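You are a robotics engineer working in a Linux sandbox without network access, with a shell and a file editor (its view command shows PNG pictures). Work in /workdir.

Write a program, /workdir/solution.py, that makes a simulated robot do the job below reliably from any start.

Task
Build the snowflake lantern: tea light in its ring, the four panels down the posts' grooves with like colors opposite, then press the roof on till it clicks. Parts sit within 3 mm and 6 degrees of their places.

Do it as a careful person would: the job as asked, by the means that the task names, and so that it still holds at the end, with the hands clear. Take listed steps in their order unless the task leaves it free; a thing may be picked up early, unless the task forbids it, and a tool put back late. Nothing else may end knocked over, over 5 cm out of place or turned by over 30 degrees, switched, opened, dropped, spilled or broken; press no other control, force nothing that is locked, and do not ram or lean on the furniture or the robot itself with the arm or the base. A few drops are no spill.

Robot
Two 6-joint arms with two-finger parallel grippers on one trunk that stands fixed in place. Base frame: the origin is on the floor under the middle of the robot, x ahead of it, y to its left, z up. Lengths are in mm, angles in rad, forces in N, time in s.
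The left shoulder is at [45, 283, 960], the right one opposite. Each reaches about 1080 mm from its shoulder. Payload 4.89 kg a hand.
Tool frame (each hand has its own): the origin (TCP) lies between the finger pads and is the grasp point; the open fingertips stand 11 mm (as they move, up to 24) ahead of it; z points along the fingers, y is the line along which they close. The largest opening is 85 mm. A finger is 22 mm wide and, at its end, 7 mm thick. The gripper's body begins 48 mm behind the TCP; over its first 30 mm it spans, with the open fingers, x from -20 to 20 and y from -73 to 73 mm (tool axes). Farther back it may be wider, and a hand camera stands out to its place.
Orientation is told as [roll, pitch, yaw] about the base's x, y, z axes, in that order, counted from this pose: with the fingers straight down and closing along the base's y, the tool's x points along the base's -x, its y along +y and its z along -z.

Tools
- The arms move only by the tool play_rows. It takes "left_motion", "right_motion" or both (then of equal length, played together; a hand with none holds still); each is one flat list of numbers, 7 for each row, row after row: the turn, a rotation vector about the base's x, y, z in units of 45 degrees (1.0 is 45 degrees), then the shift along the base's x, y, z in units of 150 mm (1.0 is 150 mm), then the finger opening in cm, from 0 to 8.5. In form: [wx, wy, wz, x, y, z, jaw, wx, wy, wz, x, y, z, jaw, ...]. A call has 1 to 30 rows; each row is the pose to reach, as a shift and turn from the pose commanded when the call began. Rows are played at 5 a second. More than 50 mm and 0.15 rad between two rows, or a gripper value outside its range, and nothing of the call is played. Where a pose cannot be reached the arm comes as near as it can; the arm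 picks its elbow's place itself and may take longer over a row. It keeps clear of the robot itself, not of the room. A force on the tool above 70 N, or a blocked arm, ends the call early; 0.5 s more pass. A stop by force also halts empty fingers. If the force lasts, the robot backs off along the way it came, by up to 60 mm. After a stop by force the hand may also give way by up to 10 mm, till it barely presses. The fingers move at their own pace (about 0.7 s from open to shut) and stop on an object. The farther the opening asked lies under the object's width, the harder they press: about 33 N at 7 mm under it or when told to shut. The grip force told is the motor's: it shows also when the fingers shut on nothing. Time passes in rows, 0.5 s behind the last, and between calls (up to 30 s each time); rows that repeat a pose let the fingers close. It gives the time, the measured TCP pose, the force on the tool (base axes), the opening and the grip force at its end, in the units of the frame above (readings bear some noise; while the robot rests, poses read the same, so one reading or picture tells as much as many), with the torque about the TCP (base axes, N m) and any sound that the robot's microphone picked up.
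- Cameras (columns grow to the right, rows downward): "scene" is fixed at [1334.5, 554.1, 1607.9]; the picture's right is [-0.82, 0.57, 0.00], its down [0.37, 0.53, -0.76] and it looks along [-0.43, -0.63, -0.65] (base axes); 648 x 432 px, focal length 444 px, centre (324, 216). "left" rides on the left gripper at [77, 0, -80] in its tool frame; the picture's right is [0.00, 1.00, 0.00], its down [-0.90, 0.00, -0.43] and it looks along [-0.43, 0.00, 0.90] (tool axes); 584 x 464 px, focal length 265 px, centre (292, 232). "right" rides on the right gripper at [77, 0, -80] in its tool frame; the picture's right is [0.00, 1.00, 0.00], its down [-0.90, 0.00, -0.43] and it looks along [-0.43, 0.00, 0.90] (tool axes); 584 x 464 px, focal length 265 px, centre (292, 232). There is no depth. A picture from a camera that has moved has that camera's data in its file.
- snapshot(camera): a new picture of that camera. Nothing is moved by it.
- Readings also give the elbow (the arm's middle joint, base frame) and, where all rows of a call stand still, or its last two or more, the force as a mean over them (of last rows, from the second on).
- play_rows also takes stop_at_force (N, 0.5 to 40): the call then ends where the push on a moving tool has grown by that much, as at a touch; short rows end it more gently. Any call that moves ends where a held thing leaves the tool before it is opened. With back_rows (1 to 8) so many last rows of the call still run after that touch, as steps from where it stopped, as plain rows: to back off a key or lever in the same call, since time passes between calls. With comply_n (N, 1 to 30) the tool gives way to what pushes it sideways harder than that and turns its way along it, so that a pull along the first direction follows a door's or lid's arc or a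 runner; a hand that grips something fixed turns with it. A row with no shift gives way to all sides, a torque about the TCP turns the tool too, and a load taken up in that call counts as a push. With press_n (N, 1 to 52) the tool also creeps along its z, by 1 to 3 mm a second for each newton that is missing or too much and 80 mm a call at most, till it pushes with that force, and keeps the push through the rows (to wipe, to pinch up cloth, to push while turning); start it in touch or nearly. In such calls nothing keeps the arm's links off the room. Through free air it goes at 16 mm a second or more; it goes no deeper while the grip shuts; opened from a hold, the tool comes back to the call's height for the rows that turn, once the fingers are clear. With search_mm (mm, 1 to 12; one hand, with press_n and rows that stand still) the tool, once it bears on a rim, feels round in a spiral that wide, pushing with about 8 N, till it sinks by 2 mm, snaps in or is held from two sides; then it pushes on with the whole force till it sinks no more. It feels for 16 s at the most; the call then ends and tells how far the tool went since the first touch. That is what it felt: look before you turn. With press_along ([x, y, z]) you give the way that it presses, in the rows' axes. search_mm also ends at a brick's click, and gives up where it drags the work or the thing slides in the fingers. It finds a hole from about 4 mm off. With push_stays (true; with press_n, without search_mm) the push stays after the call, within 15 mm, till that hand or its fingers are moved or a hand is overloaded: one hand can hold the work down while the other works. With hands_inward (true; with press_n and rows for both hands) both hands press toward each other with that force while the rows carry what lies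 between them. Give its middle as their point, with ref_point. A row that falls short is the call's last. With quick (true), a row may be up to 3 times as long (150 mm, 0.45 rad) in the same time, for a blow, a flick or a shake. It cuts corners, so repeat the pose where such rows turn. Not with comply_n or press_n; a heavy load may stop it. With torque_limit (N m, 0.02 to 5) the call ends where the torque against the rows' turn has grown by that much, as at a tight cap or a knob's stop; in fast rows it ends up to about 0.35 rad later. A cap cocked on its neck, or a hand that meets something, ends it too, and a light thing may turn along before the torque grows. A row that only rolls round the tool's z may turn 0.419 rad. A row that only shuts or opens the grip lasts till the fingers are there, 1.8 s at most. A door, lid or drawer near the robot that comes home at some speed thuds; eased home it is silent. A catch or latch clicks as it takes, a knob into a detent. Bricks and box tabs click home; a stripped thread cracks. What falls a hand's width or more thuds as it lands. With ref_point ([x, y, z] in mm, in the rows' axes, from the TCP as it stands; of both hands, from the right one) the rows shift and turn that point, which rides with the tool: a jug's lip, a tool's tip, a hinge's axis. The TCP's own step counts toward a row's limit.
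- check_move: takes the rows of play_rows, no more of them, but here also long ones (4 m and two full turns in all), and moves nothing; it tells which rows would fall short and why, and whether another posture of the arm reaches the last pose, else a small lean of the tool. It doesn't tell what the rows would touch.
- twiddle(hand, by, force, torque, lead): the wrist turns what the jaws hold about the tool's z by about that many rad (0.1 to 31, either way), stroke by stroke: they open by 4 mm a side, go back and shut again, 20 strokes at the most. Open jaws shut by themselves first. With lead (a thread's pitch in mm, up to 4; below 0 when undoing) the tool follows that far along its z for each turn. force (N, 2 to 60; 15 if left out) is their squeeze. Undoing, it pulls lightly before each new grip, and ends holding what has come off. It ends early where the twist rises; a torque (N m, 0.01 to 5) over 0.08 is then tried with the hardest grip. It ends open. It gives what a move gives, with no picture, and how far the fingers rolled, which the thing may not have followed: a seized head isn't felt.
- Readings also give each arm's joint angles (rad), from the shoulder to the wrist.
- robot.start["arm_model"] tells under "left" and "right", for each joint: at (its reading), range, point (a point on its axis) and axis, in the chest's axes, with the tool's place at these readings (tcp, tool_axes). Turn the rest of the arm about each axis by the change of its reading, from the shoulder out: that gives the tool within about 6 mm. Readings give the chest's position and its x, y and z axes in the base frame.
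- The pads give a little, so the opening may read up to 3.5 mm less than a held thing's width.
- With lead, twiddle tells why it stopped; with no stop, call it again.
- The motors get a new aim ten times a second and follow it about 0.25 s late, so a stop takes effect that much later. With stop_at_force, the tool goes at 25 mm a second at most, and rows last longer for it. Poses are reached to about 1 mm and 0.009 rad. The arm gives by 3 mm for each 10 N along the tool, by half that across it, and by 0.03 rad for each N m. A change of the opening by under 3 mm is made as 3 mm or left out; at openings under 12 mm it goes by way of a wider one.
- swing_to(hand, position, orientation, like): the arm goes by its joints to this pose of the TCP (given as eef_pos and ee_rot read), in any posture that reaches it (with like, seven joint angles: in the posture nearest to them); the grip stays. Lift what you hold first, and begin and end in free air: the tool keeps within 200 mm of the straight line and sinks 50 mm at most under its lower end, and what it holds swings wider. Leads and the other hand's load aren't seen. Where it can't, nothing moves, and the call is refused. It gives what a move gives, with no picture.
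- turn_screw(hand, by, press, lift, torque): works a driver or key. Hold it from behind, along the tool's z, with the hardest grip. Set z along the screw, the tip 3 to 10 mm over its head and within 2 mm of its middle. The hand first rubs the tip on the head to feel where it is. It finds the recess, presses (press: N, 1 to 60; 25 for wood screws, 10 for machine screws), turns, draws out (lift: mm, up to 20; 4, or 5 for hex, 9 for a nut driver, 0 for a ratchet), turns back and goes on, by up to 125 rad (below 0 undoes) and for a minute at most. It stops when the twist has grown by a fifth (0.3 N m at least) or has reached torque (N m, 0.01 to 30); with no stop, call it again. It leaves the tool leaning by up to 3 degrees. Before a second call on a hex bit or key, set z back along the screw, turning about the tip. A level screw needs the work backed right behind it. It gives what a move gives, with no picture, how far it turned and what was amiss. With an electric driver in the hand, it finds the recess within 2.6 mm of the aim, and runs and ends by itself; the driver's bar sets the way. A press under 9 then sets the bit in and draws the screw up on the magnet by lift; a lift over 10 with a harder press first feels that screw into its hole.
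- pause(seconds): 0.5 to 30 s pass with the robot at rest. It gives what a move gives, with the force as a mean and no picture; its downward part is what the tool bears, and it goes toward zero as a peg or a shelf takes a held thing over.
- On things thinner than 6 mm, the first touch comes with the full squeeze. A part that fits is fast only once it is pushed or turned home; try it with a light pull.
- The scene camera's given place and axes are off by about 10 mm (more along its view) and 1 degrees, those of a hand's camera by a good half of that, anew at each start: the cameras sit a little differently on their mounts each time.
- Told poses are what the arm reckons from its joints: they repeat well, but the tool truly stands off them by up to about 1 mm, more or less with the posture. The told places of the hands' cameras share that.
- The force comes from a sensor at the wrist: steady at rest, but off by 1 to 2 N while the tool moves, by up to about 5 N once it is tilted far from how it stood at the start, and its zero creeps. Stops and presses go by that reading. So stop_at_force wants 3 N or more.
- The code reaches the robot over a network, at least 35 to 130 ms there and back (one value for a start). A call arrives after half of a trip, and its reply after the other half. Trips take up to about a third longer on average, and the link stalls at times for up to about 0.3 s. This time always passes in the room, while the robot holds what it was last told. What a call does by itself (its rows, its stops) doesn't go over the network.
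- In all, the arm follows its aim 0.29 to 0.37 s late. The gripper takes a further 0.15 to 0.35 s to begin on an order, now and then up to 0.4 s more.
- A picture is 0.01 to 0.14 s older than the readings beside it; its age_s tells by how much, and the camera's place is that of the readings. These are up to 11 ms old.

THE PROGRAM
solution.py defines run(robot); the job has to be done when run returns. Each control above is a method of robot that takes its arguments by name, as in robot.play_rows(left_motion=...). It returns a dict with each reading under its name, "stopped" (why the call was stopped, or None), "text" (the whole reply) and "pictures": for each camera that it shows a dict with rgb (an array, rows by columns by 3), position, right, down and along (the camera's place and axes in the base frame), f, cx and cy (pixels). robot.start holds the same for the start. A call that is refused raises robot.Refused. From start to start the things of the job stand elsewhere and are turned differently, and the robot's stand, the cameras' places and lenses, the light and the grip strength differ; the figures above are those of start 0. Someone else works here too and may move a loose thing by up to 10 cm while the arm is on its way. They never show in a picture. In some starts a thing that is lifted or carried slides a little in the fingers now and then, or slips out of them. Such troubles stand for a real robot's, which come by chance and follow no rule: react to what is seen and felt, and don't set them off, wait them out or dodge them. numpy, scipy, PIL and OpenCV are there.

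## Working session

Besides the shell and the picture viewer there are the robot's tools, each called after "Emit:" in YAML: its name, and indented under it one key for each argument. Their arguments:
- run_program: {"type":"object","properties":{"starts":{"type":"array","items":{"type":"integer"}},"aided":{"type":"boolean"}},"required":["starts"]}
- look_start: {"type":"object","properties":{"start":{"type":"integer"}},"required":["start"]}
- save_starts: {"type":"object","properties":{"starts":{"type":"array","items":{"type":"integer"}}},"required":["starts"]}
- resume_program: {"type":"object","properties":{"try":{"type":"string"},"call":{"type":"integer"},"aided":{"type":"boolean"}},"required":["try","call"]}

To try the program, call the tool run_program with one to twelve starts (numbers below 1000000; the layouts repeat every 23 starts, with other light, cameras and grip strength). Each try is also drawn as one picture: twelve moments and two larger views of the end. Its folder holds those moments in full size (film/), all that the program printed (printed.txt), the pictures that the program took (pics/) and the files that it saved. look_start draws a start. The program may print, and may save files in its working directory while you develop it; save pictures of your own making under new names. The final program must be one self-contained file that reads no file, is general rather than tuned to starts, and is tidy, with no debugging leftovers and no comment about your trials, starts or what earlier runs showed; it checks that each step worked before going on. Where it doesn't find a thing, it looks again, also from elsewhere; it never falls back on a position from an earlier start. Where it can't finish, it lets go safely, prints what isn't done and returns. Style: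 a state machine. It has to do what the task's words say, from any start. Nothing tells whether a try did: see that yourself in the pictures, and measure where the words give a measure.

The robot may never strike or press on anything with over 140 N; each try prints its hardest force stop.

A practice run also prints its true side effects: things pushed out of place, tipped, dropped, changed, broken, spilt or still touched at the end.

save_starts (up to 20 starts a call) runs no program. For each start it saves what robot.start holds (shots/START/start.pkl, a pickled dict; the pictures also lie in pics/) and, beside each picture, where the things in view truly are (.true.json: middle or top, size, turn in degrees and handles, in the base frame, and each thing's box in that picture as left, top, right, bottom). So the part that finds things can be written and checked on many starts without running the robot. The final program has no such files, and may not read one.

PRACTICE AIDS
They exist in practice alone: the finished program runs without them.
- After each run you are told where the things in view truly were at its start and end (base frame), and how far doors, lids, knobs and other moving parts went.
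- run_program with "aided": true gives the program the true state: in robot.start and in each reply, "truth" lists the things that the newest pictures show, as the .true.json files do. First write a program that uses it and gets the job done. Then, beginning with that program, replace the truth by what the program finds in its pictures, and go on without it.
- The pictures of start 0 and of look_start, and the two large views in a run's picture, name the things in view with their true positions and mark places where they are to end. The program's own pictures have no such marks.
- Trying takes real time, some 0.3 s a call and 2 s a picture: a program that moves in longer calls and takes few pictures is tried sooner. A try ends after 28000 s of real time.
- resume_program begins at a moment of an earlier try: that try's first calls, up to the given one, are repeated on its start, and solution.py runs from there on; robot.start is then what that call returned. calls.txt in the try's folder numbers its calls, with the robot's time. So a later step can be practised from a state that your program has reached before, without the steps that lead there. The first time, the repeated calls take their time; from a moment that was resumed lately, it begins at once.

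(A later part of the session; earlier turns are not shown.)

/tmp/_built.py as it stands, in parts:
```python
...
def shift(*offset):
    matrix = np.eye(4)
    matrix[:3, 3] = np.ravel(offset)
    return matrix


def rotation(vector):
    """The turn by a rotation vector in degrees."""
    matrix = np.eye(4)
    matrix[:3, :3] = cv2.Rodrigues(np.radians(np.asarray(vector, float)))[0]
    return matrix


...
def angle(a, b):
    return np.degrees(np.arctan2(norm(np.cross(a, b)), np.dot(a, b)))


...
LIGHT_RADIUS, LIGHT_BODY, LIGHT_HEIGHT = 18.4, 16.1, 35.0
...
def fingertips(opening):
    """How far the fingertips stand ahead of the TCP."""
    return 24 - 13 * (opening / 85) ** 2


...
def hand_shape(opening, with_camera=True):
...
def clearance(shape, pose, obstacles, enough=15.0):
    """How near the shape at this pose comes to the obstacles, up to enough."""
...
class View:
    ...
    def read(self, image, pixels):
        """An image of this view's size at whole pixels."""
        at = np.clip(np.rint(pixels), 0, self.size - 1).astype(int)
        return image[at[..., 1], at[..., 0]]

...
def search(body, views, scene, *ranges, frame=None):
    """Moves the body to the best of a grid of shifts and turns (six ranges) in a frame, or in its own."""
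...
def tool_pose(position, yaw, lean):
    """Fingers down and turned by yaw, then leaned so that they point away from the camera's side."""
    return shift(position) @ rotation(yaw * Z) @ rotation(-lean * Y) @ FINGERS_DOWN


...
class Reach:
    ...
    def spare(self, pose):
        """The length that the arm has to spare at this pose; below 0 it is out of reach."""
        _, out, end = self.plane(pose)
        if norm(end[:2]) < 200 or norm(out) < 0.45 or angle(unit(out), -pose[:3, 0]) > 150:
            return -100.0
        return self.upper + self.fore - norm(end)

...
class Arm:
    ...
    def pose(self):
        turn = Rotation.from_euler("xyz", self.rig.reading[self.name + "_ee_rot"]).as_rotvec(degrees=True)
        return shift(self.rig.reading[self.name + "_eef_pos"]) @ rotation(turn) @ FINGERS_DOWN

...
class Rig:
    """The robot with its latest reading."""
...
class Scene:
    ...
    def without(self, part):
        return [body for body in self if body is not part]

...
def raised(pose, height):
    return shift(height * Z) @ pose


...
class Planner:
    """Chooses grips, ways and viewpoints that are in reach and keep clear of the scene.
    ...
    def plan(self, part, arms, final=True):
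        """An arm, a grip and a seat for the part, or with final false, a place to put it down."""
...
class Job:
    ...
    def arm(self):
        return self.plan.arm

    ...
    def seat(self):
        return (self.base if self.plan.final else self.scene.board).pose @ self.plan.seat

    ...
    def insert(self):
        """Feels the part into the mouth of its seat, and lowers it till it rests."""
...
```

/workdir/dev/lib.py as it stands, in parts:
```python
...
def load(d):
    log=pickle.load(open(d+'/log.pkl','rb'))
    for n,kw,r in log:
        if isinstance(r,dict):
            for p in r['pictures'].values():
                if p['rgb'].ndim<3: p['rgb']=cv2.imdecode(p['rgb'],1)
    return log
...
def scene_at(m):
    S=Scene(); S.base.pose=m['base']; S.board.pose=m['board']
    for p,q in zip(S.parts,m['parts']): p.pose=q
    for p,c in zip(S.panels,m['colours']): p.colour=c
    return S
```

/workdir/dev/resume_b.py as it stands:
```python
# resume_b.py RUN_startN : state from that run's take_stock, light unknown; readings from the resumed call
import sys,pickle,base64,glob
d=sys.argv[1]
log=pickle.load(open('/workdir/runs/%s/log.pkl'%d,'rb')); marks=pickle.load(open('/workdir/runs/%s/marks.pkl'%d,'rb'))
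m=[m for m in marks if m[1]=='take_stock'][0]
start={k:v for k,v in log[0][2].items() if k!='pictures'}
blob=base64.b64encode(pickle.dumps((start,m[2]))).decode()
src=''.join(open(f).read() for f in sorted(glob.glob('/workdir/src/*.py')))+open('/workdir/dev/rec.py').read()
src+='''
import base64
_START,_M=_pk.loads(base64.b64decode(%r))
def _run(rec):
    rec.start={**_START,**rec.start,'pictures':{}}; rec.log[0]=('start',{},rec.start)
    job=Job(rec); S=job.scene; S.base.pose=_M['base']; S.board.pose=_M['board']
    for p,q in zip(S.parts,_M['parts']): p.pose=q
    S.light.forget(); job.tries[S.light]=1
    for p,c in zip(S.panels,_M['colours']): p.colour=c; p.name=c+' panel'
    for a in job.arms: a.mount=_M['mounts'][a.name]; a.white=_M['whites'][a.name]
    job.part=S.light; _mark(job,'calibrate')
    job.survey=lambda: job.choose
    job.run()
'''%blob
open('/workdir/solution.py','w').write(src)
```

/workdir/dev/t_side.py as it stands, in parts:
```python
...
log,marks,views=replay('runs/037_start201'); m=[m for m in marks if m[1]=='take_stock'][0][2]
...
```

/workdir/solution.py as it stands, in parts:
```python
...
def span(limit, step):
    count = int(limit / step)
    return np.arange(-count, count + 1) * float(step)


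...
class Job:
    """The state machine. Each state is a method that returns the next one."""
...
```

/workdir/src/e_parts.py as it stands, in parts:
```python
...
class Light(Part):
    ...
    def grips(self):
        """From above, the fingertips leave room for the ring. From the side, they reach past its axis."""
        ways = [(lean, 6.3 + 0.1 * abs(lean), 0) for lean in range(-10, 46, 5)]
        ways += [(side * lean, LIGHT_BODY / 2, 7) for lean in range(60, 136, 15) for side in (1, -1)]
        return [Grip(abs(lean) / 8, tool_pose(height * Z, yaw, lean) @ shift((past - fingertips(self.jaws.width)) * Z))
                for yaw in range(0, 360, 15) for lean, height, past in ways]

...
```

```bash
cd /workdir && cat src/a_geometry.py
```

```text
"""Builds the snowflake lantern: tea light, four panels, roof.

Every part is known by its shape. Its pose comes from fitting the shape's
edges to the pictures of the hand cameras. While one hand holds a part over its
place, the other hand looks on, so that part and lantern are measured together.
Lengths are in mm, angles in degrees, poses are 4 x 4 matrices.
"""
import itertools
from collections import Counter, defaultdict, namedtuple
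from functools import cached_property, lru_cache

import cv2
import numpy as np
from numpy.linalg import inv, norm
from scipy.ndimage import binary_dilation, binary_erosion, binary_fill_holes, label
from scipy.optimize import least_squares
from scipy.spatial import ConvexHull
from scipy.spatial.distance import cdist
from scipy.spatial.transform import Rotation

# ---------------------------------------------------------------- poses

X, Y, Z = np.eye(3)


def shift(*offset):
    matrix = np.eye(4)
    matrix[:3, 3] = np.ravel(offset)
    return matrix


def rotation(vector):
    """The turn by a rotation vector in degrees."""
    matrix = np.eye(4)
    matrix[:3, :3] = cv2.Rodrigues(np.radians(np.asarray(vector, float)))[0]
    return matrix


def twist(six):
    return shift(six[:3]) @ rotation(six[3:])


def untwist(pose):
    return np.r_[pose[:3, 3], Rotation.from_matrix(pose[:3, :3]).as_rotvec(degrees=True)]


def carry(pose, points):
    return np.asarray(points, float) @ pose[:3, :3].T + pose[:3, 3]


def placed(pose, position):
    """The orientation of pose at another position."""
    return shift(position - pose[:3, 3]) @ pose


def unit(vector):
    return vector / np.maximum(norm(vector, axis=-1, keepdims=True), 1e-9)


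def angle(a, b):
    return np.degrees(np.arctan2(norm(np.cross(a, b)), np.dot(a, b)))


def swing(a, b):
    """The shortest turn from direction a to direction b, as a rotation vector."""
    return unit(np.cross(a, b)) * angle(a, b)


def gap(a, b):
    """Distance and angle between two poses."""
    six = untwist(inv(a) @ b)
    return norm(six[:3]), norm(six[3:])


def heading(vector):
    return np.degrees(np.arctan2(vector[1], vector[0]))


def span(limit, step):
    count = int(limit / step)
    return np.arange(-count, count + 1) * float(step)


# ---------------------------------------------------------------- shapes

FINGERS_DOWN = rotation(180 * Y)


def box(x0, x1, y0, y1, z0, z1):
    return np.array(list(itertools.product((x0, x1), (y0, y1), (z0, z1))), float)


def circle(radius, z, count):
    turn = np.arange(count) * 2 * np.pi / count
    return np.c_[radius * np.cos(turn), radius * np.sin(turn), np.full(count, float(z))]


def cylinder(radius, z0, z1):
    return np.vstack([circle(radius, z0, 12), circle(radius, z1, 12)])


def square(half, z):
    return np.array([(half, half, z), (-half, half, z), (-half, -half, z), (half, -half, z)], float)


def line(a, b, count):
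    """Samples of a straight edge: rows of point and direction."""
    a, b = np.asarray(a, float), np.asarray(b, float)
    share = ((np.arange(count) + 0.5) / count - 0.5) * max(0.2, 1 - 2 / norm(b - a)) + 0.5
    return np.c_[a + share[:, None] * (b - a), np.tile(unit(b - a), (count, 1))]


def outline(corners, count):
    return np.vstack([line(a, b, count) for a, b in zip(corners, np.roll(corners, -1, 0))])


def rim(radius, z, count):
    points = circle(radius, z, count)
    return np.c_[points, unit(np.cross(Z, points))]


class Shape:
    """Convex solids with what pictures show of them: edges, round flanks and points of known colour."""

    def __init__(self, solids, edges=(), flanks=(), paint=None):
        self.solids, self.flanks, self.paint = solids, flanks, paint or {}
        self.edges = np.vstack([np.empty((0, 6)), *edges])
        faces = [np.unique(ConvexHull(solid).equations.round(5), axis=0) for solid in solids]
        self.planes = np.vstack(faces)
        self.firsts = np.cumsum([0] + [len(face) for face in faces[:-1]])
        self.corners = np.vstack(solids)

    def features(self, eye):
        """The edge samples for a camera at eye, and which of them show as pale stripes."""
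        samples = [self.edges]
        for (r0, z0), (r1, z1), count in self.flanks:
            slope = (r1 - r0) / (z1 - z0)
            cosine = (r0 + slope * (eye[2] - z0)) / max(norm(eye[:2]), 1e-6)
            for side in (1, -1) if abs(cosine) < 0.95 else ():
                turn = np.arctan2(eye[1], eye[0]) + side * np.arccos(cosine)
                out = np.array([np.cos(turn), np.sin(turn), 0])
                samples.append(line(r0 * out + z0 * Z, r1 * out + z1 * Z, count))
        samples = np.vstack(samples)
        return samples, np.zeros(len(samples), bool)

    def painted(self, eye):
        """For each colour, the points that have it for a camera at eye."""
        return self.paint

    def hides(self, points, eye, grow):
        """Which points are hidden from the eye by the solids, grown by so much."""
        depth = points @ self.planes[:, :3].T + self.planes[:, 3] - grow
        rate = (eye - points) @ self.planes[:, :3].T + 1e-12
        cross = -depth / rate
        enter = np.maximum.reduceat(np.where(rate < 0, cross, 0), self.firsts, axis=1)
        leave = np.minimum.reduceat(np.where(rate > 0, cross, 1), self.firsts, axis=1)
        return (np.maximum(enter, 0) < np.minimum(leave, 1)).any(1)

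    def distance(self, points):
        """For each point, a lower bound of its distance from the solids."""
        depth = points @ self.planes[:, :3].T + self.planes[:, 3]
        return np.maximum.reduceat(depth, self.firsts, axis=1).min(1)

    @cached_property
    def skin(self):
        """Points all over the surface, for clearance checks."""
        points = []
        for solid in self.solids:
            for a, b, c in solid[ConvexHull(solid).simplices]:
                count = int(max(norm(a - b), norm(b - c), norm(c - a)) / 4) + 1
                i, j = np.triu_indices(count + 1)
                points.append(a + np.outer(i, b - c) / count + np.outer(j, c - a) / count)
        points = np.vstack(points)
        keep = np.unique(np.floor(points / 6), axis=0, return_index=True)[1]
        return np.vstack([points[keep], self.corners])


# The lantern's frame has its origin under the middle of its base, on the board.
FLOOR, POST_TOP = 12.0, 107.0
GROOVE_LINE, RING_RADIUS, RING_TOP = 41.0, 19.05, 18.0
BOARD_HALF, BOARD_THICKNESS = np.array([95.0, 280.0]), 9.0
RACKS = [np.array([x, y, 0.0]) for y in (114, 222) for x in (-44, 44)]
RACK_TOP = 16.0
PANEL_HALF, PANEL_HEIGHT = 38.0, 94.0
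LIGHT_RADIUS, LIGHT_BODY, LIGHT_HEIGHT = 18.4, 16.1, 35.0
ROOF_HALF, ROOF_SEAT, KNOB_RADIUS, KNOB_FOOT, KNOB_TOP = 56.25, 100.7, 8.0, 37.6, 55.0


def base_shape():
    inner, outer, lip, cheek, deep = 35.1, 46.95, 39.6, 42.4, 38.5
    section = np.array([(inner, inner), (lip, inner), (lip, deep), (cheek, deep), (cheek, inner),
                        (outer, inner), (outer, outer), (inner, outer), (inner, cheek),
                        (deep, cheek), (deep, lip), (inner, lip)])
    solids = [box(-52, 52, -52, 52, 0, FLOOR - 0.7)]
    edges = [outline(square(52, FLOOR - 0.7), 20), rim(RING_RADIUS, RING_TOP, 32), rim(22.25, RING_TOP, 32)]
    for signs in itertools.product((1, -1), repeat=2):
        corners = section * signs
        for i, corner in enumerate(corners):
            edges.append(line([*corner, POST_TOP], [*corners[(i + 1) % 12], POST_TOP], 5 if i in (5, 6) else 1))
            if i in (0, 1, 4, 5, 6, 7, 8, 11):
                edges.append(line([*corner, FLOOR], [*corner, POST_TOP], 10))
        for part in ((inner, lip, inner, lip), (deep, outer, deep, outer),
                     (cheek, outer, inner, outer), (inner, outer, cheek, outer)):
            solids.append(box(*part, 0, POST_TOP) * [*signs, 1])
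    return Shape(solids, edges)


def board_shape():
    (a, b), low = BOARD_HALF, -BOARD_THICKNESS
    return Shape([box(-a, a, -b, b, low, 0), box(-170, 900, -900, 900, low - 30, low)])


def roof_shape():
    eave, peak = square(ROOF_HALF, 9.65), square(7.0, KNOB_FOOT)
    return Shape([np.vstack([square(ROOF_HALF, 7.0), eave, peak]), box(-50, 50, -50, 50, 0, 7.5),
                  cylinder(KNOB_RADIUS, KNOB_FOOT - 1, KNOB_TOP)],
                 [outline(eave, 20), rim(KNOB_RADIUS - 0.5, KNOB_TOP, 12),
                  *[line(a, b, 8) for a, b in zip(eave, peak)]],
                 [((KNOB_RADIUS, KNOB_FOOT + 2), (KNOB_RADIUS, KNOB_TOP - 2), 6)],
                 {"yellow": np.vstack([circle(44, 12, 16), circle(28, 20, 8)])})


class LightShape(Shape):
    """A cream cup with a yellow flame, which the cup may hide."""

    CUP = Shape([cylinder(LIGHT_RADIUS, 0, LIGHT_BODY)])

    def __init__(self):
        flame = [(2.6, LIGHT_BODY + 1), (4.0, 22.0), (0.8, LIGHT_HEIGHT - 0.5)]
        super().__init__([self.CUP.corners, np.vstack([circle(*ring, 6) for ring in flame])],
                         [rim(LIGHT_RADIUS, LIGHT_BODY, 48), rim(LIGHT_RADIUS, 1, 40)],
                         [((LIGHT_RADIUS, 1), (LIGHT_RADIUS, LIGHT_BODY - 1), 5), ((4.3, 24.0), (1.85, 33.0), 5)],
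                         {"yellow": np.outer((21, 23, 25, 27, 29, 30), Z), "cream": circle(13, 12, 12)})

    def painted(self, eye):
        flame = self.paint["yellow"]
        return {**self.paint, "yellow": flame[~self.CUP.hides(flame, eye, 1)]}


class PanelShape(Shape):
    """A sheet in the x-z plane, standing on its origin, with a pale snowflake and a pale core."""

    MIDDLE = np.array([0, 0, PANEL_HEIGHT / 2])
    RIM = np.array([(-1, 0, -1), (1, 0, -1), (1, 0, 1), (-1, 0, 1)]) * [PANEL_HALF, 0, PANEL_HEIGHT / 2]
    FLAKE_SPREAD = 14.0

    def __init__(self):
        def sixfold(*spots):
            return np.array([carry(rotation((turn + sixth) * Y), radius * Z)
                             for radius, turn in spots for sixth in range(0, 360, 60)])

        flake = sixfold((5, 30), (13, 0), (28, 0), (23, 17), (23, -17))
        ground = np.vstack([sixfold((15, 30), (30, 30)), outline(self.RIM * [0.83, 0, 0.9], 6)[:, :3]])
        super().__init__([box(-PANEL_HALF, PANEL_HALF, -1, 1, 0, PANEL_HEIGHT)], [outline(self.RIM + self.MIDDLE, 24)],
                         paint={"pale": flake + self.MIDDLE, "panel": ground + self.MIDDLE})

    def features(self, eye):
        samples = self.edges.copy()
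        sight = eye - samples[:, :3]
        facing = (np.cross(samples[:, 3:], -Y) * sight).sum(1)
        breadth = 2 * facing / np.hypot(facing, eye[1]) / norm(sight, axis=1)
        edge_on = abs(unit(eye - self.MIDDLE)[1]) < 0.17
        stripes = (breadth > 0.01) | edge_on
        samples[:, 1] = np.sign(eye[1]) * np.where(facing > 0, 0.4, 1.0) * ~stripes
        shown = ~stripes | (facing > 0.15 * norm(sight, axis=1))
        return samples[shown], stripes[shown]

    def painted(self, eye):
        if abs(unit(eye - self.MIDDLE)[1]) < 0.3:
            return {}
        return {colour: points + np.sign(eye[1]) * Y for colour, points in self.paint.items()}


def fingertips(opening):
    """How far the fingertips stand ahead of the TCP."""
    return 24 - 13 * (opening / 85) ** 2


@lru_cache(maxsize=None)
def hand_shape(opening, with_camera=True):
    tip, pad = fingertips(opening), opening / 2
    finger = [box(-11, 11, pad, pad + 7, tip - 38, tip), box(-10, 10, pad + 6, pad + 14, tip - 42, tip - 6),
              np.vstack([box(-14, 14, pad, pad + 16, tip - 40, tip - 37),
                         box(-15, 15, pad, pad + 34, tip - 52, tip - 46),
                         box(-20, 20, 3, 66 + 0.08 * opening, -82, -66)])]
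    solids = finger + [solid * [1, -1, 1] for solid in finger]
    solids += [box(-20, 20, -42, 42, -105, -48), cylinder(43, -290, -100), box(-57, -30, -19, 19, -128, -82)]
    return Shape(solids + [box(35, 100, -16, 16, -125, -80)] * with_camera)


BASE, BOARD, LIGHT, ROOF, PANEL = base_shape(), board_shape(), LightShape(), roof_shape(), PanelShape()
RACK_BARS = Shape([box(-7, 7, -45, 45, 0, RACK_TOP) + rack for rack in RACKS])


class Body:
    """A shape at a pose."""

    def __init__(self, shape, pose):
        self.shape, self.pose = shape, pose

    def hides(self, points, eye, grow):
        local = inv(self.pose)
        return self.shape.hides(carry(local, points), carry(local, eye), grow)

    def distance(self, points):
        return self.shape.distance(carry(inv(self.pose), points))


def clearance(shape, pose, obstacles, enough=15.0):
    """How near the shape at this pose comes to the obstacles, up to enough."""
    points = carry(pose, shape.skin)
    least = enough
    for body in obstacles:
        local, corners = carry(inv(body.pose), points), body.shape.corners
        near = local[((local > corners.min(0) - least) & (local < corners.max(0) + least)).all(1)]
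        if len(near):
            least = min(least, body.shape.distance(near).min())
    return least
```

```bash
cd /workdir && cat dev/t_side2.py; cat > dev/t_nogrip2.py <<'E'
import sys; sys.path.insert(0,'dev')
from lib import *
class R: pass
def setup(s):
    log=pickle.load(open('runs/%s/log.pkl'%s,'rb')); marks=pickle.load(open('runs/%s/marks.pkl'%s,'rb'))
    k,_,m=[m for m in marks if m[1]=='inspect' and m[2]['parts'][0] is not None][0]
    r=R(); r.start=log[0][2]; rig=Rig(r); S=scene_at(m); return rig,S,Planner(rig.arms,S)
if __name__=='__main__':
  for s in ('039_start192','039_start193','039_start194'):
    rig,S,P=setup(s); p=S.light; others=S.without(p)
    for opening in (50,43):
        res=[]
        for yaw in range(0,360,5):
            for lean in range(-180,180,10):
                for h,past in ((8,7),(8,2)):
                    g=tool_pose(h*Z,yaw,lean)@shift((past-fingertips(37))*Z); t=p.pose@g
                    if angle(t[:3,2],-Z)>50 or max(a.reach.spare(t) for a in rig.arms)<4: continue
                    res.append((min(clearance(hand_shape(opening),raised(t,z),others,10) for z in (0,25,50,75)),yaw,lean,past))
        print(s,opening,len(res),[(round(r[0],1),)+r[1:] for r in sorted(res)[::-1][:4]])
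    res=[]
    for yaw in range(0,360,10):
        for side in (0,180):
          for past in (-4,-8):
            g=shift(8*Z)@rotation(yaw*Z)@rotation(90*X)@rotation(side*Z)@shift((past-fingertips(16))*Z); t=p.pose@g
            if angle(t[:3,2],-Z)>50 or max(a.reach.spare(t) for a in rig.arms)<4: continue
            res.append((min(clearance(hand_shape(26),raised(t,z),others,10) for z in (0,25,50,75)),yaw,side,past))
    print(s,'faces',len(res),[(round(r[0],1),)+r[1:] for r in sorted(res)[::-1][:4]])
E
timeout 550 python3 dev/t_nogrip2.py
```

```text
import sys; sys.path.insert(0,'dev')
from t_side import *
class R:
    def __init__(s,st): s.start=st
rig=Rig(R(log[0][2])); P=Planner(rig.arms,S)
def show(tag):
    t=time.process_time(); pl=P.plan(p,rig.arms) or P.plan(p,rig.arms,False)
    return (tag,pl and (pl.arm.name,round(pl.cost,1),'L%.0f'%angle(pl.grip[:3,2],-Z),'tool %.0f'%angle((p.pose@pl.grip)[:3,2],-Z),pl.final,'rest tilt %.0f'%angle(pl.seat[:3,2],Z),pl.seat[:3,3].round()),'%.1fs'%(time.process_time()-t))
p.pose=upended([744.4,-237.1,827.4],unit(np.array([.37,.93,0]))); print(*show('201'))
rng=np.random.default_rng(0)
for i in range(24):
    while 1:
        tilt=rng.choice([90,90,134]); R_=rotation(rng.uniform(0,360)*Z)@rotation(tilt*Y); xy=rng.uniform([-90,-130],[90,70])
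        p.pose=S.base.pose@shift(*xy,0.3-carry(R_,LIGHT.corners)[:,2].min())@R_
        if clearance(LIGHT,p.pose,[b for b in S.without(p) if b is not S.board])>0: break
    print(*show((carry(inv(S.base.pose),p.pose@np.r_[0,0,8,1] [:3] if 0 else carry(p.pose,8*Z))[:2].round(),int(tilt),round(heading(p.pose[:3,2])))))
039_start192 50 360 [(np.float64(3.6), 5, -120, 2), (np.float64(2.3), 5, -130, 2), (np.float64(2.2), 0, -120, 2), (np.float64(1.5), 10, -130, 2)]
039_start192 43 360 [(np.float64(3.6), 5, -120, 2), (np.float64(3.2), 0, -120, 2), (np.float64(3.1), 5, -130, 2), (np.float64(1.7), 0, -130, 2)]
039_start192 faces 20 [(np.float64(6.4), 260, 180, -8), (np.float64(6.4), 260, 0, -8), (np.float64(5.0), 260, 180, -4), (np.float64(5.0), 260, 0, -4)]
039_start193 50 482 [(np.float64(-0.9), 280, 90, 2), (np.float64(-0.9), 90, -90, 7), (np.float64(-0.9), 275, 100, 2), (np.float64(-1.0), 270, 90, 7)]
039_start193 43 482 [(np.float64(-0.9), 85, -90, 2), (np.float64(-0.9), 275, 90, 2), (np.float64(-0.9), 95, -90, 2), (np.float64(-1.0), 275, 100, 2)]
039_start193 faces 27 [(np.float64(2.9), 0, 180, -8), (np.float64(2.2), 0, 180, -4), (np.float64(1.5), 0, 0, -4), (np.float64(-0.9), 50, 180, -4)]
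039_start194 50 784 [(np.float64(-0.6), 75, 150, 2), (np.float64(-0.8), 305, -150, 2), (np.float64(-0.8), 265, -150, 2), (np.float64(-0.8), 110, 140, 2)]
039_start194 43 784 [(np.float64(-0.5), 245, -150, 2), (np.float64(-0.6), 75, 150, 2), (np.float64(-0.7), 250, -150, 2), (np.float64(-0.7), 65, 150, 2)]
039_start194 faces 18 [(np.float64(-0.1), 220, 0, -8), (np.float64(-0.8), 220, 0, -4), (np.float64(-0.9), 210, 0, -4), (np.float64(-0.9), 210, 180, -8)]
```

```bash
cd /workdir && python3 - <<'E'
p='src/e_parts.py'; s=open(p).read()
s=s.replace('''        ways += [(side * lean, LIGHT_BODY / 2, 7) for lean in range(60, 136, 15) for side in (1, -1)]
''','''        ways += itertools.product([*range(60, 136, 15), *range(-135, -59, 15)], [LIGHT_BODY / 2], (7, 2))
''')
open(p,'w').write(s)
E
cat > dev/t_nogrip3.py <<'E'
import sys; sys.path.insert(0,'dev')
from t_nogrip2 import *
for s in ('039_start192','039_start193','039_start194','039_start183'):
    rig,S,P=setup(s); p=S.light
    t=time.process_time(); pl=P.plan(p,rig.arms) or P.plan(p,rig.arms,False)
    print(s,pl and (pl.arm.name,round(pl.cost,1),'L%.0f'%angle(pl.grip[:3,2],-Z),'tool %.0f'%angle((p.pose@pl.grip)[:3,2],-Z),pl.final,'rest tilt %.0f'%angle(pl.seat[:3,2],Z),pl.seat[:3,3].round()),'%.1fs'%(time.process_time()-t))
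E
timeout 550 python3 dev/t_nogrip3.py; grep -n "^INSPECT\|^LOST\|^FIND" runs/039_start192/trace.txt | head -3
```

```text
039_start192 ('right', np.float64(19.1), 'L120', 'tool 16', False, 'rest tilt 75', array([ -55., -240.,   18.])) 1.8s
039_start193 None 2.7s
039_start194 None 2.2s
039_start183 ('right', np.float64(7.2), 'L5', 'tool 5', True, 'rest tilt 0', array([ 0.,  0., 12.])) 5.7s
26:LOST #30 t=69 tea light
28:FIND #33 t=76 tea light
38:INSPECT #35 t=80 tea light
```

```bash
cd /workdir && python3 dev/resume_b.py 039_start192 && cat >> solution.py <<'E'
_ch=Job.choose
Job.choose=lambda self: self.finish if self.scene.light.seat is not None else _ch(self)
E
sed -n 30,34p runs/039_start192/calls.txt
```

```text
30 70.8 s play_rows
31 72.2 s play_rows
32 75.7 s play_rows
33 79.5 s play_rows
34 79.6 s snapshot
```

Emit:
resume_program:
  try: "039_start192"
  call: 32

```text
start 192: the program ran to its end; ended at 244 s after 89 calls; force stops 0; side effects: none; picture: runs/040_start192/film.png
truly, at the start (base frame, mm): battery tea light middle [750.0, -209.0, 826.0], turned 58.0 degrees; red lantern panel middle [794.0, 172.0, 856.0], turned -90.0 degrees; green lantern panel middle [882.0, 172.0, 856.0], turned -90.0 degrees; red lantern panel middle [882.0, 64.0, 856.0], turned -90.0 degrees; green lantern panel middle [794.0, 64.0, 856.0], turned -90.0 degrees; lantern roof middle [874.0, -198.0, 837.0], turned 14.0 degrees
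truly, at the end (base frame, mm): battery tea light middle [837.0, -51.0, 838.0], turned -68.0 degrees; red lantern panel middle [794.0, 172.0, 856.0], turned -90.0 degrees; green lantern panel middle [882.0, 172.0, 856.0], turned -90.0 degrees; red lantern panel middle [882.0, 64.0, 856.0], turned -90.0 degrees; green lantern panel middle [794.0, 64.0, 856.0], turned -90.0 degrees; lantern roof middle [874.0, -200.0, 837.0], turned 15.0 degrees
Not built in: green panel, red panel, red panel, green panel, roof
t=244 calls=90 {'find': 2, 'approach': 3, 'lost': 1}
```

```bash
cd /workdir && python3 - <<'E'
p='src/e_parts.py'; s=open(p).read()
s=s.replace('''        ways += itertools.product([*range(60, 136, 15), *range(-135, -59, 15)], [LIGHT_BODY / 2], (7, 2))
''','''        ways += [(lean, LIGHT_BODY / 2, past) for lean in span(135, 15) if abs(lean) >= 60 for past in (7, 2)]
''')
open(p,'w').write(s)
E
cat src/*.py > solution.py; python3 -m py_compile solution.py; wc -l solution.py; awk 'length>120{print FILENAME": "FNR}' solution.py; grep -n "open(\|pickle\|_rec\|_DROP\|truth\|TODO\|debug" solution.py; rm -rf /tmp/src_041; cp -r src /tmp/src_041; cp solution.py /tmp/final_041.py; md5sum solution.py; cat dev/inside.py
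```

```text
1753 solution.py
6854e7a8cf476a6dd540f347040cfbd3  solution.py
import sys,glob,json,re,cv2,numpy as np
run=sys.argv[1]; bases=dict(zip(range(int(sys.argv[2]),999),eval(sys.argv[3]))); ims=[]
for n,(x,y) in bases.items():
    d='runs/%s_start%d'%(run,n); fs=sorted(glob.glob(d+'/pics/*.png')); num=[int(re.search(r'/(\d+)_\w+\.png',f)[1]) for f in fs]
    single=[i for i,k in enumerate(num) if k-1 not in num and k+1 not in num][-1]
    pair=[i for i in range(single) if num[i]-1 in num][-1]
    c=[(f,json.load(open(f[:-3]+'json'))) for f in fs[pair-1:pair+1]]
    f,j=min(c,key=lambda c:np.hypot(c[1]['position'][0]-x,c[1]['position'][1]-y))
    p=np.array([x,y,880.])-j['position']; u=np.array([p@j['right'],p@j['down']])/(p@j['along'])*j['f']+[j['cx'],j['cy']]
    im=cv2.imread(f); im=cv2.warpAffine(im,np.float32([[1,0,150-u[0]],[0,1,150-u[1]]]),(300,300))
    im=(255*(im/255)**0.6).astype(np.uint8); cv2.putText(im,'%d (%d singles)'%(n,sum(k-1 not in num and k+1 not in num for k in num)),(3,16),0,0.55,(0,255,255),2); ims.append(im)
while len(ims)%6: ims.append(ims[0]*0)
cv2.imwrite('v/a.png',np.vstack([np.hstack(ims[i:i+6]) for i in range(0,len(ims),6)]))
```

Emit:
run_program:
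  starts: [207,208,209,210,211,212,213,214,215,216,217,218]

```text
start 207: the program ran to its end; ended at 351 s after 207 calls; force stops 0; side effects: none; picture: runs/041_start207/film.png
truly, at the start (base frame, mm): battery tea light middle [728.0, -29.0, 822.0], turned 88.0 degrees; red lantern panel middle [794.0, 222.0, 856.0], turned -90.0 degrees; green lantern panel middle [882.0, 222.0, 856.0], turned -90.0 degrees; red lantern panel middle [882.0, 114.0, 856.0], turned -90.0 degrees; green lantern panel middle [794.0, 114.0, 856.0], turned -90.0 degrees; lantern roof middle [938.0, -254.0, 836.0], turned -39.0 degrees
truly, at the end (base frame, mm): green lantern panel middle [837.0, 41.0, 868.0], turned 0.0 degrees; red lantern panel middle [796.0, 0.0, 868.0], turned -90.0 degrees; green lantern panel middle [837.0, -41.0, 868.0], turned 180.0 degrees; lantern roof middle [837.0, 0.0, 938.0], turned 0.0 degrees
The lantern is built.

start 208: the program ran to its end; ended at 341 s after 182 calls; force stops 0; side effects: none; picture: runs/041_start208/film.png
truly, at the start (base frame, mm): battery tea light middle [726.0, -185.0, 822.0], turned -132.0 degrees; red lantern panel middle [794.0, 172.0, 856.0], turned -90.0 degrees; green lantern panel middle [882.0, 172.0, 856.0], turned -90.0 degrees; red lantern panel middle [882.0, 64.0, 856.0], turned -90.0 degrees; green lantern panel middle [794.0, 64.0, 856.0], turned -90.0 degrees; lantern roof middle [878.0, -308.0, 837.0], turned -6.0 degrees
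truly, at the end (base frame, mm): green lantern panel middle [838.0, -9.0, 868.0], turned 0.0 degrees; red lantern panel middle [797.0, -50.0, 868.0], turned -90.0 degrees; green lantern panel middle [838.0, -91.0, 868.0], turned 0.0 degrees; lantern roof middle [838.0, -50.0, 938.0], turned 0.0 degrees
The lantern is built.

start 209: the program ran to its end; ended at 351 s after 193 calls; force stops 0; side effects: none; picture: runs/041_start209/film.png
truly, at the start (base frame, mm): battery tea light middle [724.0, 10.0, 822.0], turned -49.0 degrees; red lantern panel middle [794.0, 172.0, 856.0], turned -90.0 degrees; green lantern panel middle [882.0, 172.0, 856.0], turned -90.0 degrees; red lantern panel middle [882.0, 64.0, 856.0], turned -90.0 degrees; green lantern panel middle [794.0, 64.0, 856.0], turned -90.0 degrees; lantern roof middle [885.0, -291.0, 837.0], turned 81.0 degrees; lantern base middle [838.0, -50.0, 862.0], turned -90.0 degrees
truly, at the end (base frame, mm): green lantern panel middle [839.0, -9.0, 868.0], turned 0.0 degrees; red lantern panel middle [797.0, -50.0, 868.0], turned -90.0 degrees; green lantern panel middle [838.0, -91.0, 868.0], turned 0.0 degrees; lantern roof middle [838.0, -50.0, 938.0], turned 90.0 degrees
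The lantern is built.

start 210: the program ran to its end; ended at 392 s after 214 calls; force stops 0; side effects: none; picture: runs/041_start210/film.png
truly, at the start (base frame, mm): battery tea light middle [892.0, -139.0, 824.0], turned 74.0 degrees; red lantern panel middle [744.0, 172.0, 856.0], turned -90.0 degrees; green lantern panel middle [832.0, 172.0, 856.0], turned -90.0 degrees; red lantern panel middle [832.0, 64.0, 856.0], turned -90.0 degrees; green lantern panel middle [744.0, 64.0, 856.0], turned -90.0 degrees; lantern roof middle [843.0, -265.0, 837.0], turned -81.0 degrees; lantern base middle [788.0, -50.0, 862.0], turned -90.0 degrees; lantern project board middle [788.0, -50.0, 812.0], turned -90.0 degrees
truly, at the end (base frame, mm): red lantern panel middle [828.0, -50.0, 868.0], turned -90.0 degrees; green lantern panel middle [787.0, -9.0, 868.0], turned 0.0 degrees; red lantern panel middle [746.0, -50.0, 868.0], turned 91.0 degrees; green lantern panel middle [786.0, -91.0, 868.0], turned 0.0 degrees; lantern roof middle [787.0, -50.0, 938.0], turned -90.0 degrees
The lantern is built.

start 211: the program ran to its end; ended at 346 s after 192 calls; force stops 0; side effects: none; picture: runs/041_start211/film.png
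truly, at the start (base frame, mm): battery tea light middle [930.0, -194.0, 826.0], turned -50.0 degrees; red lantern panel middle [794.0, 72.0, 856.0], turned -90.0 degrees; green lantern panel middle [882.0, 72.0, 856.0], turned -90.0 degrees; red lantern panel middle [882.0, -36.0, 856.0], turned -90.0 degrees; green lantern panel middle [794.0, -36.0, 856.0], turned -90.0 degrees; lantern roof middle [802.0, -386.0, 837.0], turned -132.0 degrees; lantern base middle [838.0, -150.0, 862.0], turned -90.0 degrees; lantern project board middle [838.0, -150.0, 812.0], turned -90.0 degrees
truly, at the end (base frame, mm): red lantern panel middle [797.0, -150.0, 868.0], turned -90.0 degrees; green lantern panel middle [838.0, -109.0, 868.0], turned 0.0 degrees; red lantern panel middle [879.0, -151.0, 868.0], turned -90.0 degrees; green lantern panel middle [838.0, -191.0, 868.0], turned 0.0 degrees; lantern roof middle [838.0, -150.0, 938.0], turned -90.0 degrees
The lantern is built.

start 212: the program ran to its end; ended at 355 s after 185 calls; force stops 0; side effects: none; picture: runs/041_start212/film.png
truly, at the start (base frame, mm): battery tea light middle [727.0, -14.0, 822.0], turned 158.0 degrees; red lantern panel middle [794.0, 222.0, 856.0], turned -90.0 degrees; green lantern panel middle [882.0, 222.0, 856.0], turned -90.0 degrees; red lantern panel middle [882.0, 114.0, 856.0], turned -90.0 degrees; green lantern panel middle [794.0, 114.0, 856.0], turned -90.0 degrees; lantern roof middle [881.0, -269.0, 837.0], turned 24.0 degrees
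truly, at the end (base frame, mm): red lantern panel middle [879.0, 0.0, 868.0], turned -90.0 degrees; green lantern panel middle [838.0, 41.0, 868.0], turned 0.0 degrees; red lantern panel middle [797.0, 0.0, 868.0], turned -90.0 degrees; green lantern panel middle [838.0, -41.0, 868.0], turned 180.0 degrees; lantern roof middle [838.0, 0.0, 938.0], turned 90.0 degrees
The lantern is built.

start 213: the program ran to its end; ended at 359 s after 177 calls; force stops 0; side effects: none; picture: runs/041_start213/film.png
truly, at the start (base frame, mm): battery tea light middle [702.0, -113.0, 826.0], turned -110.0 degrees; red lantern panel middle [744.0, 222.0, 856.0], turned -90.0 degrees; green lantern panel middle [832.0, 222.0, 856.0], turned -90.0 degrees; red lantern panel middle [832.0, 114.0, 856.0], turned -90.0 degrees; green lantern panel middle [744.0, 114.0, 856.0], turned -90.0 degrees; lantern roof middle [766.0, -273.0, 837.0], turned 69.0 degrees; lantern base middle [788.0, 0.0, 862.0], turned -90.0 degrees; lantern project board middle [788.0, 0.0, 812.0], turned -90.0 degrees
truly, at the end (base frame, mm): green lantern panel middle [788.0, 41.0, 868.0], turned 0.0 degrees; red lantern panel middle [748.0, 0.0, 868.0], turned 90.0 degrees; green lantern panel middle [789.0, -41.0, 868.0], turned 0.0 degrees; lantern roof middle [788.0, 0.0, 938.0], turned 90.0 degrees
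The lantern is built.

start 214: the program ran to its end; ended at 374 s after 204 calls; force stops 0; side effects: none; picture: runs/041_start214/film.png
truly, at the start (base frame, mm): battery tea light middle [726.0, -168.0, 822.0], turned 151.0 degrees; red lantern panel middle [794.0, 222.0, 856.0], turned -90.0 degrees; green lantern panel middle [882.0, 222.0, 856.0], turned -90.0 degrees; red lantern panel middle [882.0, 114.0, 856.0], turned -90.0 degrees; green lantern panel middle [794.0, 114.0, 856.0], turned -90.0 degrees; lantern roof middle [928.0, -179.0, 837.0], turned 70.0 degrees
truly, at the end (base frame, mm): red lantern panel middle [879.0, 0.0, 868.0], turned -90.0 degrees; green lantern panel middle [838.0, 41.0, 868.0], turned 0.0 degrees; red lantern panel middle [797.0, 0.0, 868.0], turned -89.0 degrees; green lantern panel middle [839.0, -41.0, 868.0], turned -180.0 degrees; lantern roof middle [838.0, 0.0, 938.0], turned 90.0 degrees
The lantern is built.

start 215: the program ran to its end; ended at 374 s after 204 calls; force stops 0; side effects: none; picture: runs/041_start215/film.png
truly, at the start (base frame, mm): battery tea light middle [750.0, -209.0, 826.0], turned 58.0 degrees; red lantern panel middle [794.0, 172.0, 856.0], turned -90.0 degrees; green lantern panel middle [882.0, 172.0, 856.0], turned -90.0 degrees; red lantern panel middle [882.0, 64.0, 856.0], turned -90.0 degrees; green lantern panel middle [794.0, 64.0, 856.0], turned -90.0 degrees; lantern roof middle [874.0, -198.0, 837.0], turned 14.0 degrees; lantern base middle [838.0, -50.0, 862.0], turned -90.0 degrees; lantern project board middle [838.0, -50.0, 812.0], turned -90.0 degrees
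truly, at the end (base frame, mm): green lantern panel middle [838.0, -9.0, 868.0], turned 0.0 degrees; red lantern panel middle [797.0, -51.0, 868.0], turned -90.0 degrees; lantern roof middle [838.0, -50.0, 938.0], turned -1.0 degrees
The lantern is built.

start 216: the program ran to its end; ended at 418 s after 214 calls; force stops 0; side effects: none; picture: runs/041_start216/film.png
truly, at the start (base frame, mm): battery tea light middle [732.0, -21.0, 823.0], turned -21.0 degrees; red lantern panel middle [794.0, 72.0, 856.0], turned -90.0 degrees; green lantern panel middle [882.0, 72.0, 856.0], turned -90.0 degrees; red lantern panel middle [882.0, -36.0, 856.0], turned -90.0 degrees; green lantern panel middle [794.0, -36.0, 856.0], turned -90.0 degrees; lantern roof middle [866.0, -440.0, 836.0], turned -14.0 degrees
truly, at the end (base frame, mm): red lantern panel middle [797.0, -150.0, 868.0], turned 90.0 degrees; green lantern panel middle [839.0, -109.0, 868.0], turned 0.0 degrees; green lantern panel middle [838.0, -191.0, 868.0], turned 180.0 degrees; lantern roof middle [838.0, -150.0, 938.0], turned -1.0 degrees
truly, parts that move: die press crank turns from 0 (shut) to 1440 (open) degrees: 0 at the start, 0 to 0 on the way, 0 at the end
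The lantern is built.

start 217: the program ran to its end; ended at 364 s after 192 calls; force stops 0; side effects: none; picture: runs/041_start217/film.png
truly, at the start (base frame, mm): battery tea light middle [680.0, 47.0, 823.0], turned 176.0 degrees; red lantern panel middle [744.0, 172.0, 856.0], turned -90.0 degrees; green lantern panel middle [832.0, 172.0, 856.0], turned -90.0 degrees; red lantern panel middle [832.0, 64.0, 856.0], turned -90.0 degrees; green lantern panel middle [744.0, 64.0, 856.0], turned -90.0 degrees; lantern roof middle [733.0, -267.0, 837.0], turned -102.0 degrees; lantern base middle [788.0, -50.0, 862.0], turned -90.0 degrees; lantern project board middle [788.0, -50.0, 812.0], turned -90.0 degrees; large acrylic block middle [955.0, 225.0, 806.0], turned -82.0 degrees; white background card middle [970.0, 350.0, 800.0], turned -94.0 degrees; art brush middle [915.0, 570.0, 805.0], turned -88.0 degrees
truly, at the end (base frame, mm): red lantern panel middle [829.0, -50.0, 868.0], turned -90.0 degrees; green lantern panel middle [788.0, -9.0, 868.0], turned 0.0 degrees; red lantern panel middle [747.0, -50.0, 868.0], turned 90.0 degrees; green lantern panel middle [788.0, -91.0, 868.0], turned 0.0 degrees; lantern roof middle [788.0, -50.0, 938.0], turned -90.0 degrees
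The lantern is built.

start 218: the program ran to its end; ended at 354 s after 168 calls; force stops 0; side effects: none; picture: runs/041_start218/film.png
truly, at the start (base frame, mm): battery tea light middle [926.0, 109.0, 826.0], turned 70.0 degrees; red lantern panel middle [794.0, 272.0, 856.0], turned -90.0 degrees; green lantern panel middle [882.0, 272.0, 856.0], turned -90.0 degrees; red lantern panel middle [882.0, 164.0, 856.0], turned -90.0 degrees; green lantern panel middle [794.0, 164.0, 856.0], turned -90.0 degrees; lantern roof middle [866.0, -100.0, 837.0], turned 93.0 degrees; lantern base middle [838.0, 50.0, 862.0], turned -90.0 degrees
truly, at the end (base frame, mm): green lantern panel middle [838.0, 9.0, 868.0], turned 0.0 degrees; red lantern panel middle [797.0, 50.0, 868.0], turned 90.0 degrees; green lantern panel middle [838.0, 91.0, 868.0], turned 0.0 degrees; lantern roof middle [838.0, 50.0, 938.0], turned 90.0 degrees
The lantern is built.
```

```bash
cd /workdir && python3 dev/inside.py 041 207 "[(838,0),(838,-50),(838,-50),(788,-50),(838,-150),(838,0),(788,0),(838,0),(838,-50),(838,-150),(788,-50),(838,50)]"
```

```text
(no output)
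```

View /workdir/v/a.png

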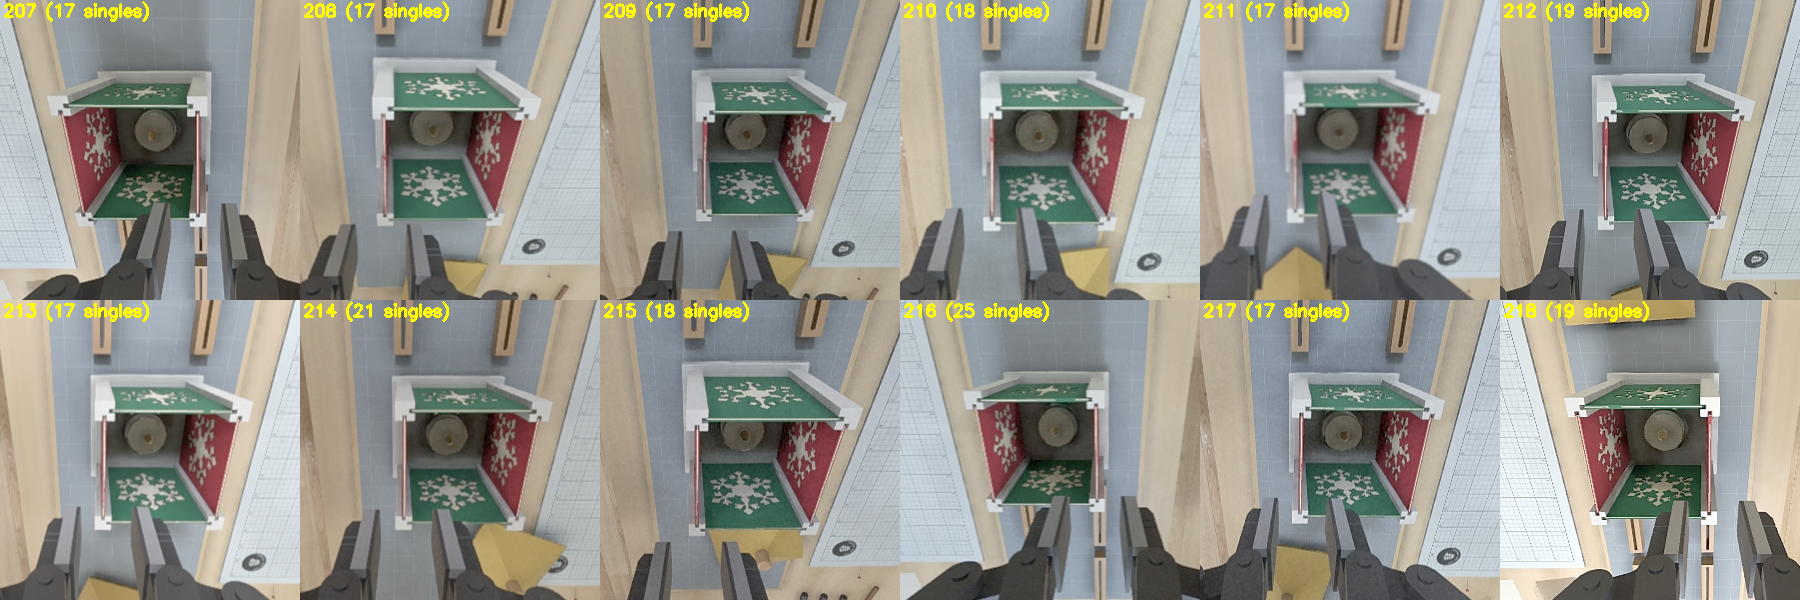

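```bash
cd /workdir && cat > dev/seq.py <<'E'
import sys,glob,re
for d in sorted(glob.glob('runs/%s_*'%sys.argv[1])):
    num=sorted(int(re.search(r'/(\d+)_\w+\.png',f)[1]) for f in glob.glob(d+'/pics/*.png')); num=[k for k in num if k]
    print(d[-3:],' '.join(str(k) if k-1 not in num and k+1 not in num else '=' for k in num if k-1 not in num).replace('= =','==').replace('= =','=='))
E
python3 dev/seq.py 041; ls runs/041_start216; cat runs/041_start216/printed.txt
```

```text
207 2 7 9 12 16 19 21 24 27 === 59 === 89 === 122 === 152 ======= 207 ====
208 2 6 9 11 15 18 21 24 27 === 60 === 95 === 130 === 158 === 185 ===
209 2 6 9 11 15 18 21 24 27 === 64 === 103 === 133 === 163 === 191 ====
210 2 6 9 12 16 19 22 25 28 = 52 === 91 === 119 === 151 === 183 === 215 =====
211 2 6 9 11 15 18 21 24 27 === 60 === 94 === 128 ===== 169 === 196 ===
212 2 6 9 11 15 18 20 23 26 = 53 55 = 68 === 101 === 130 === 157 === 188 ===
213 2 6 9 12 16 19 22 25 29 === 61 === 96 === 125 === 157 === 187 ===
214 2 6 9 11 15 18 20 23 26 === 56 === 91 === 124 === 159 === 192 205 207 209 211 ===
215 2 6 9 11 15 18 21 24 26 29 === 69 === 100 === 137 === 172 === 201 ====
216 2 6 9 11 15 18 21 24 27 === 62 === 97 === 125 === 153 === 182 185 187 189 191 204 206 209 211 ====
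217 2 6 9 12 16 19 22 25 28 === 67 ==== 103 ==== 140 === 168 === 200 ===
218 2 6 9 12 16 19 21 24 28 === 61 = 75 77 = 91 === 119 === 147 === 174 ===
calls.txt
film
film.png
pics
printed.txt
solution.py
The lantern is built.
```

```bash
cd /workdir && python3 - <<'E'
import glob,re,cv2,numpy as np
def row(s,ks):
    ims=[]
    for k in ks:
        f=glob.glob('runs/041_start%d/pics/%03d_*.png'%(s,k))[0]
        im=cv2.resize(cv2.imread(f),(292,232),interpolation=cv2.INTER_AREA); cv2.putText(im,'%d/%d'%(s,k),(3,16),0,0.55,(0,255,255),2); ims.append(im)
    return ims
def nums(s,a,b): return [k for k in sorted(int(re.search(r'/(\d+)_\w+\.png',f)[1]) for f in glob.glob('runs/041_start%d/pics/*.png'%s)) if a<=k<=b]
for s,a,b in ((212,26,70),(218,61,92),(214,192,225),(216,182,225)): print(s,nums(s,a,b))
rows=[row(212,nums(212,26,70)[:6]),row(218,nums(218,61,92)[:6]),row(214,nums(214,192,225)[:6]),row(216,[182,185,191,204,206,211])]
cv2.imwrite('v/a.png',np.vstack([np.hstack(r) for r in rows]))
E
sed -n 192,206p runs/041_start214/calls.txt | tr '\n' ';'; echo;  sed -n 182,206p runs/041_start216/calls.txt | tr '\n' ';'
```

```text
212 [26, 37, 38, 53, 55, 61, 62, 68]
218 [61, 72, 73, 75, 77, 84, 85, 91]
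214 [192, 205, 207, 209, 211, 221, 222]
216 [182, 185, 187, 189, 191, 204, 206, 209, 211, 221, 222]
192 352.8 s play_rows;193 353.7 s play_rows;194 354.6 s play_rows;195 354.6 s snapshot;196 354.7 s snapshot;197 358.8 s play_rows;198 361.9 s play_rows;199 364.3 s play_rows;200 365.6 s play_rows;201 365.6 s snapshot;202 365.7 s snapshot;203 369.4 s play_rows;204 373.7 s play_rows;
182 372.7 s play_rows;183 375.6 s play_rows;184 380.1 s play_rows;185 380.2 s snapshot;186 380.3 s snapshot;187 382.1 s play_rows;188 383.1 s play_rows;189 384.1 s play_rows;190 385.1 s play_rows;191 386.1 s play_rows;192 387.1 s play_rows;193 388.1 s play_rows;194 389.1 s play_rows;195 389.2 s snapshot;196 389.3 s snapshot;197 390.6 s play_rows;198 391.6 s play_rows;199 392.6 s play_rows;200 393.6 s play_rows;201 394.6 s play_rows;202 395.6 s play_rows;203 396.6 s play_rows;204 397.6 s play_rows;205 397.7 s snapshot;206 397.8 s snapshot;
```

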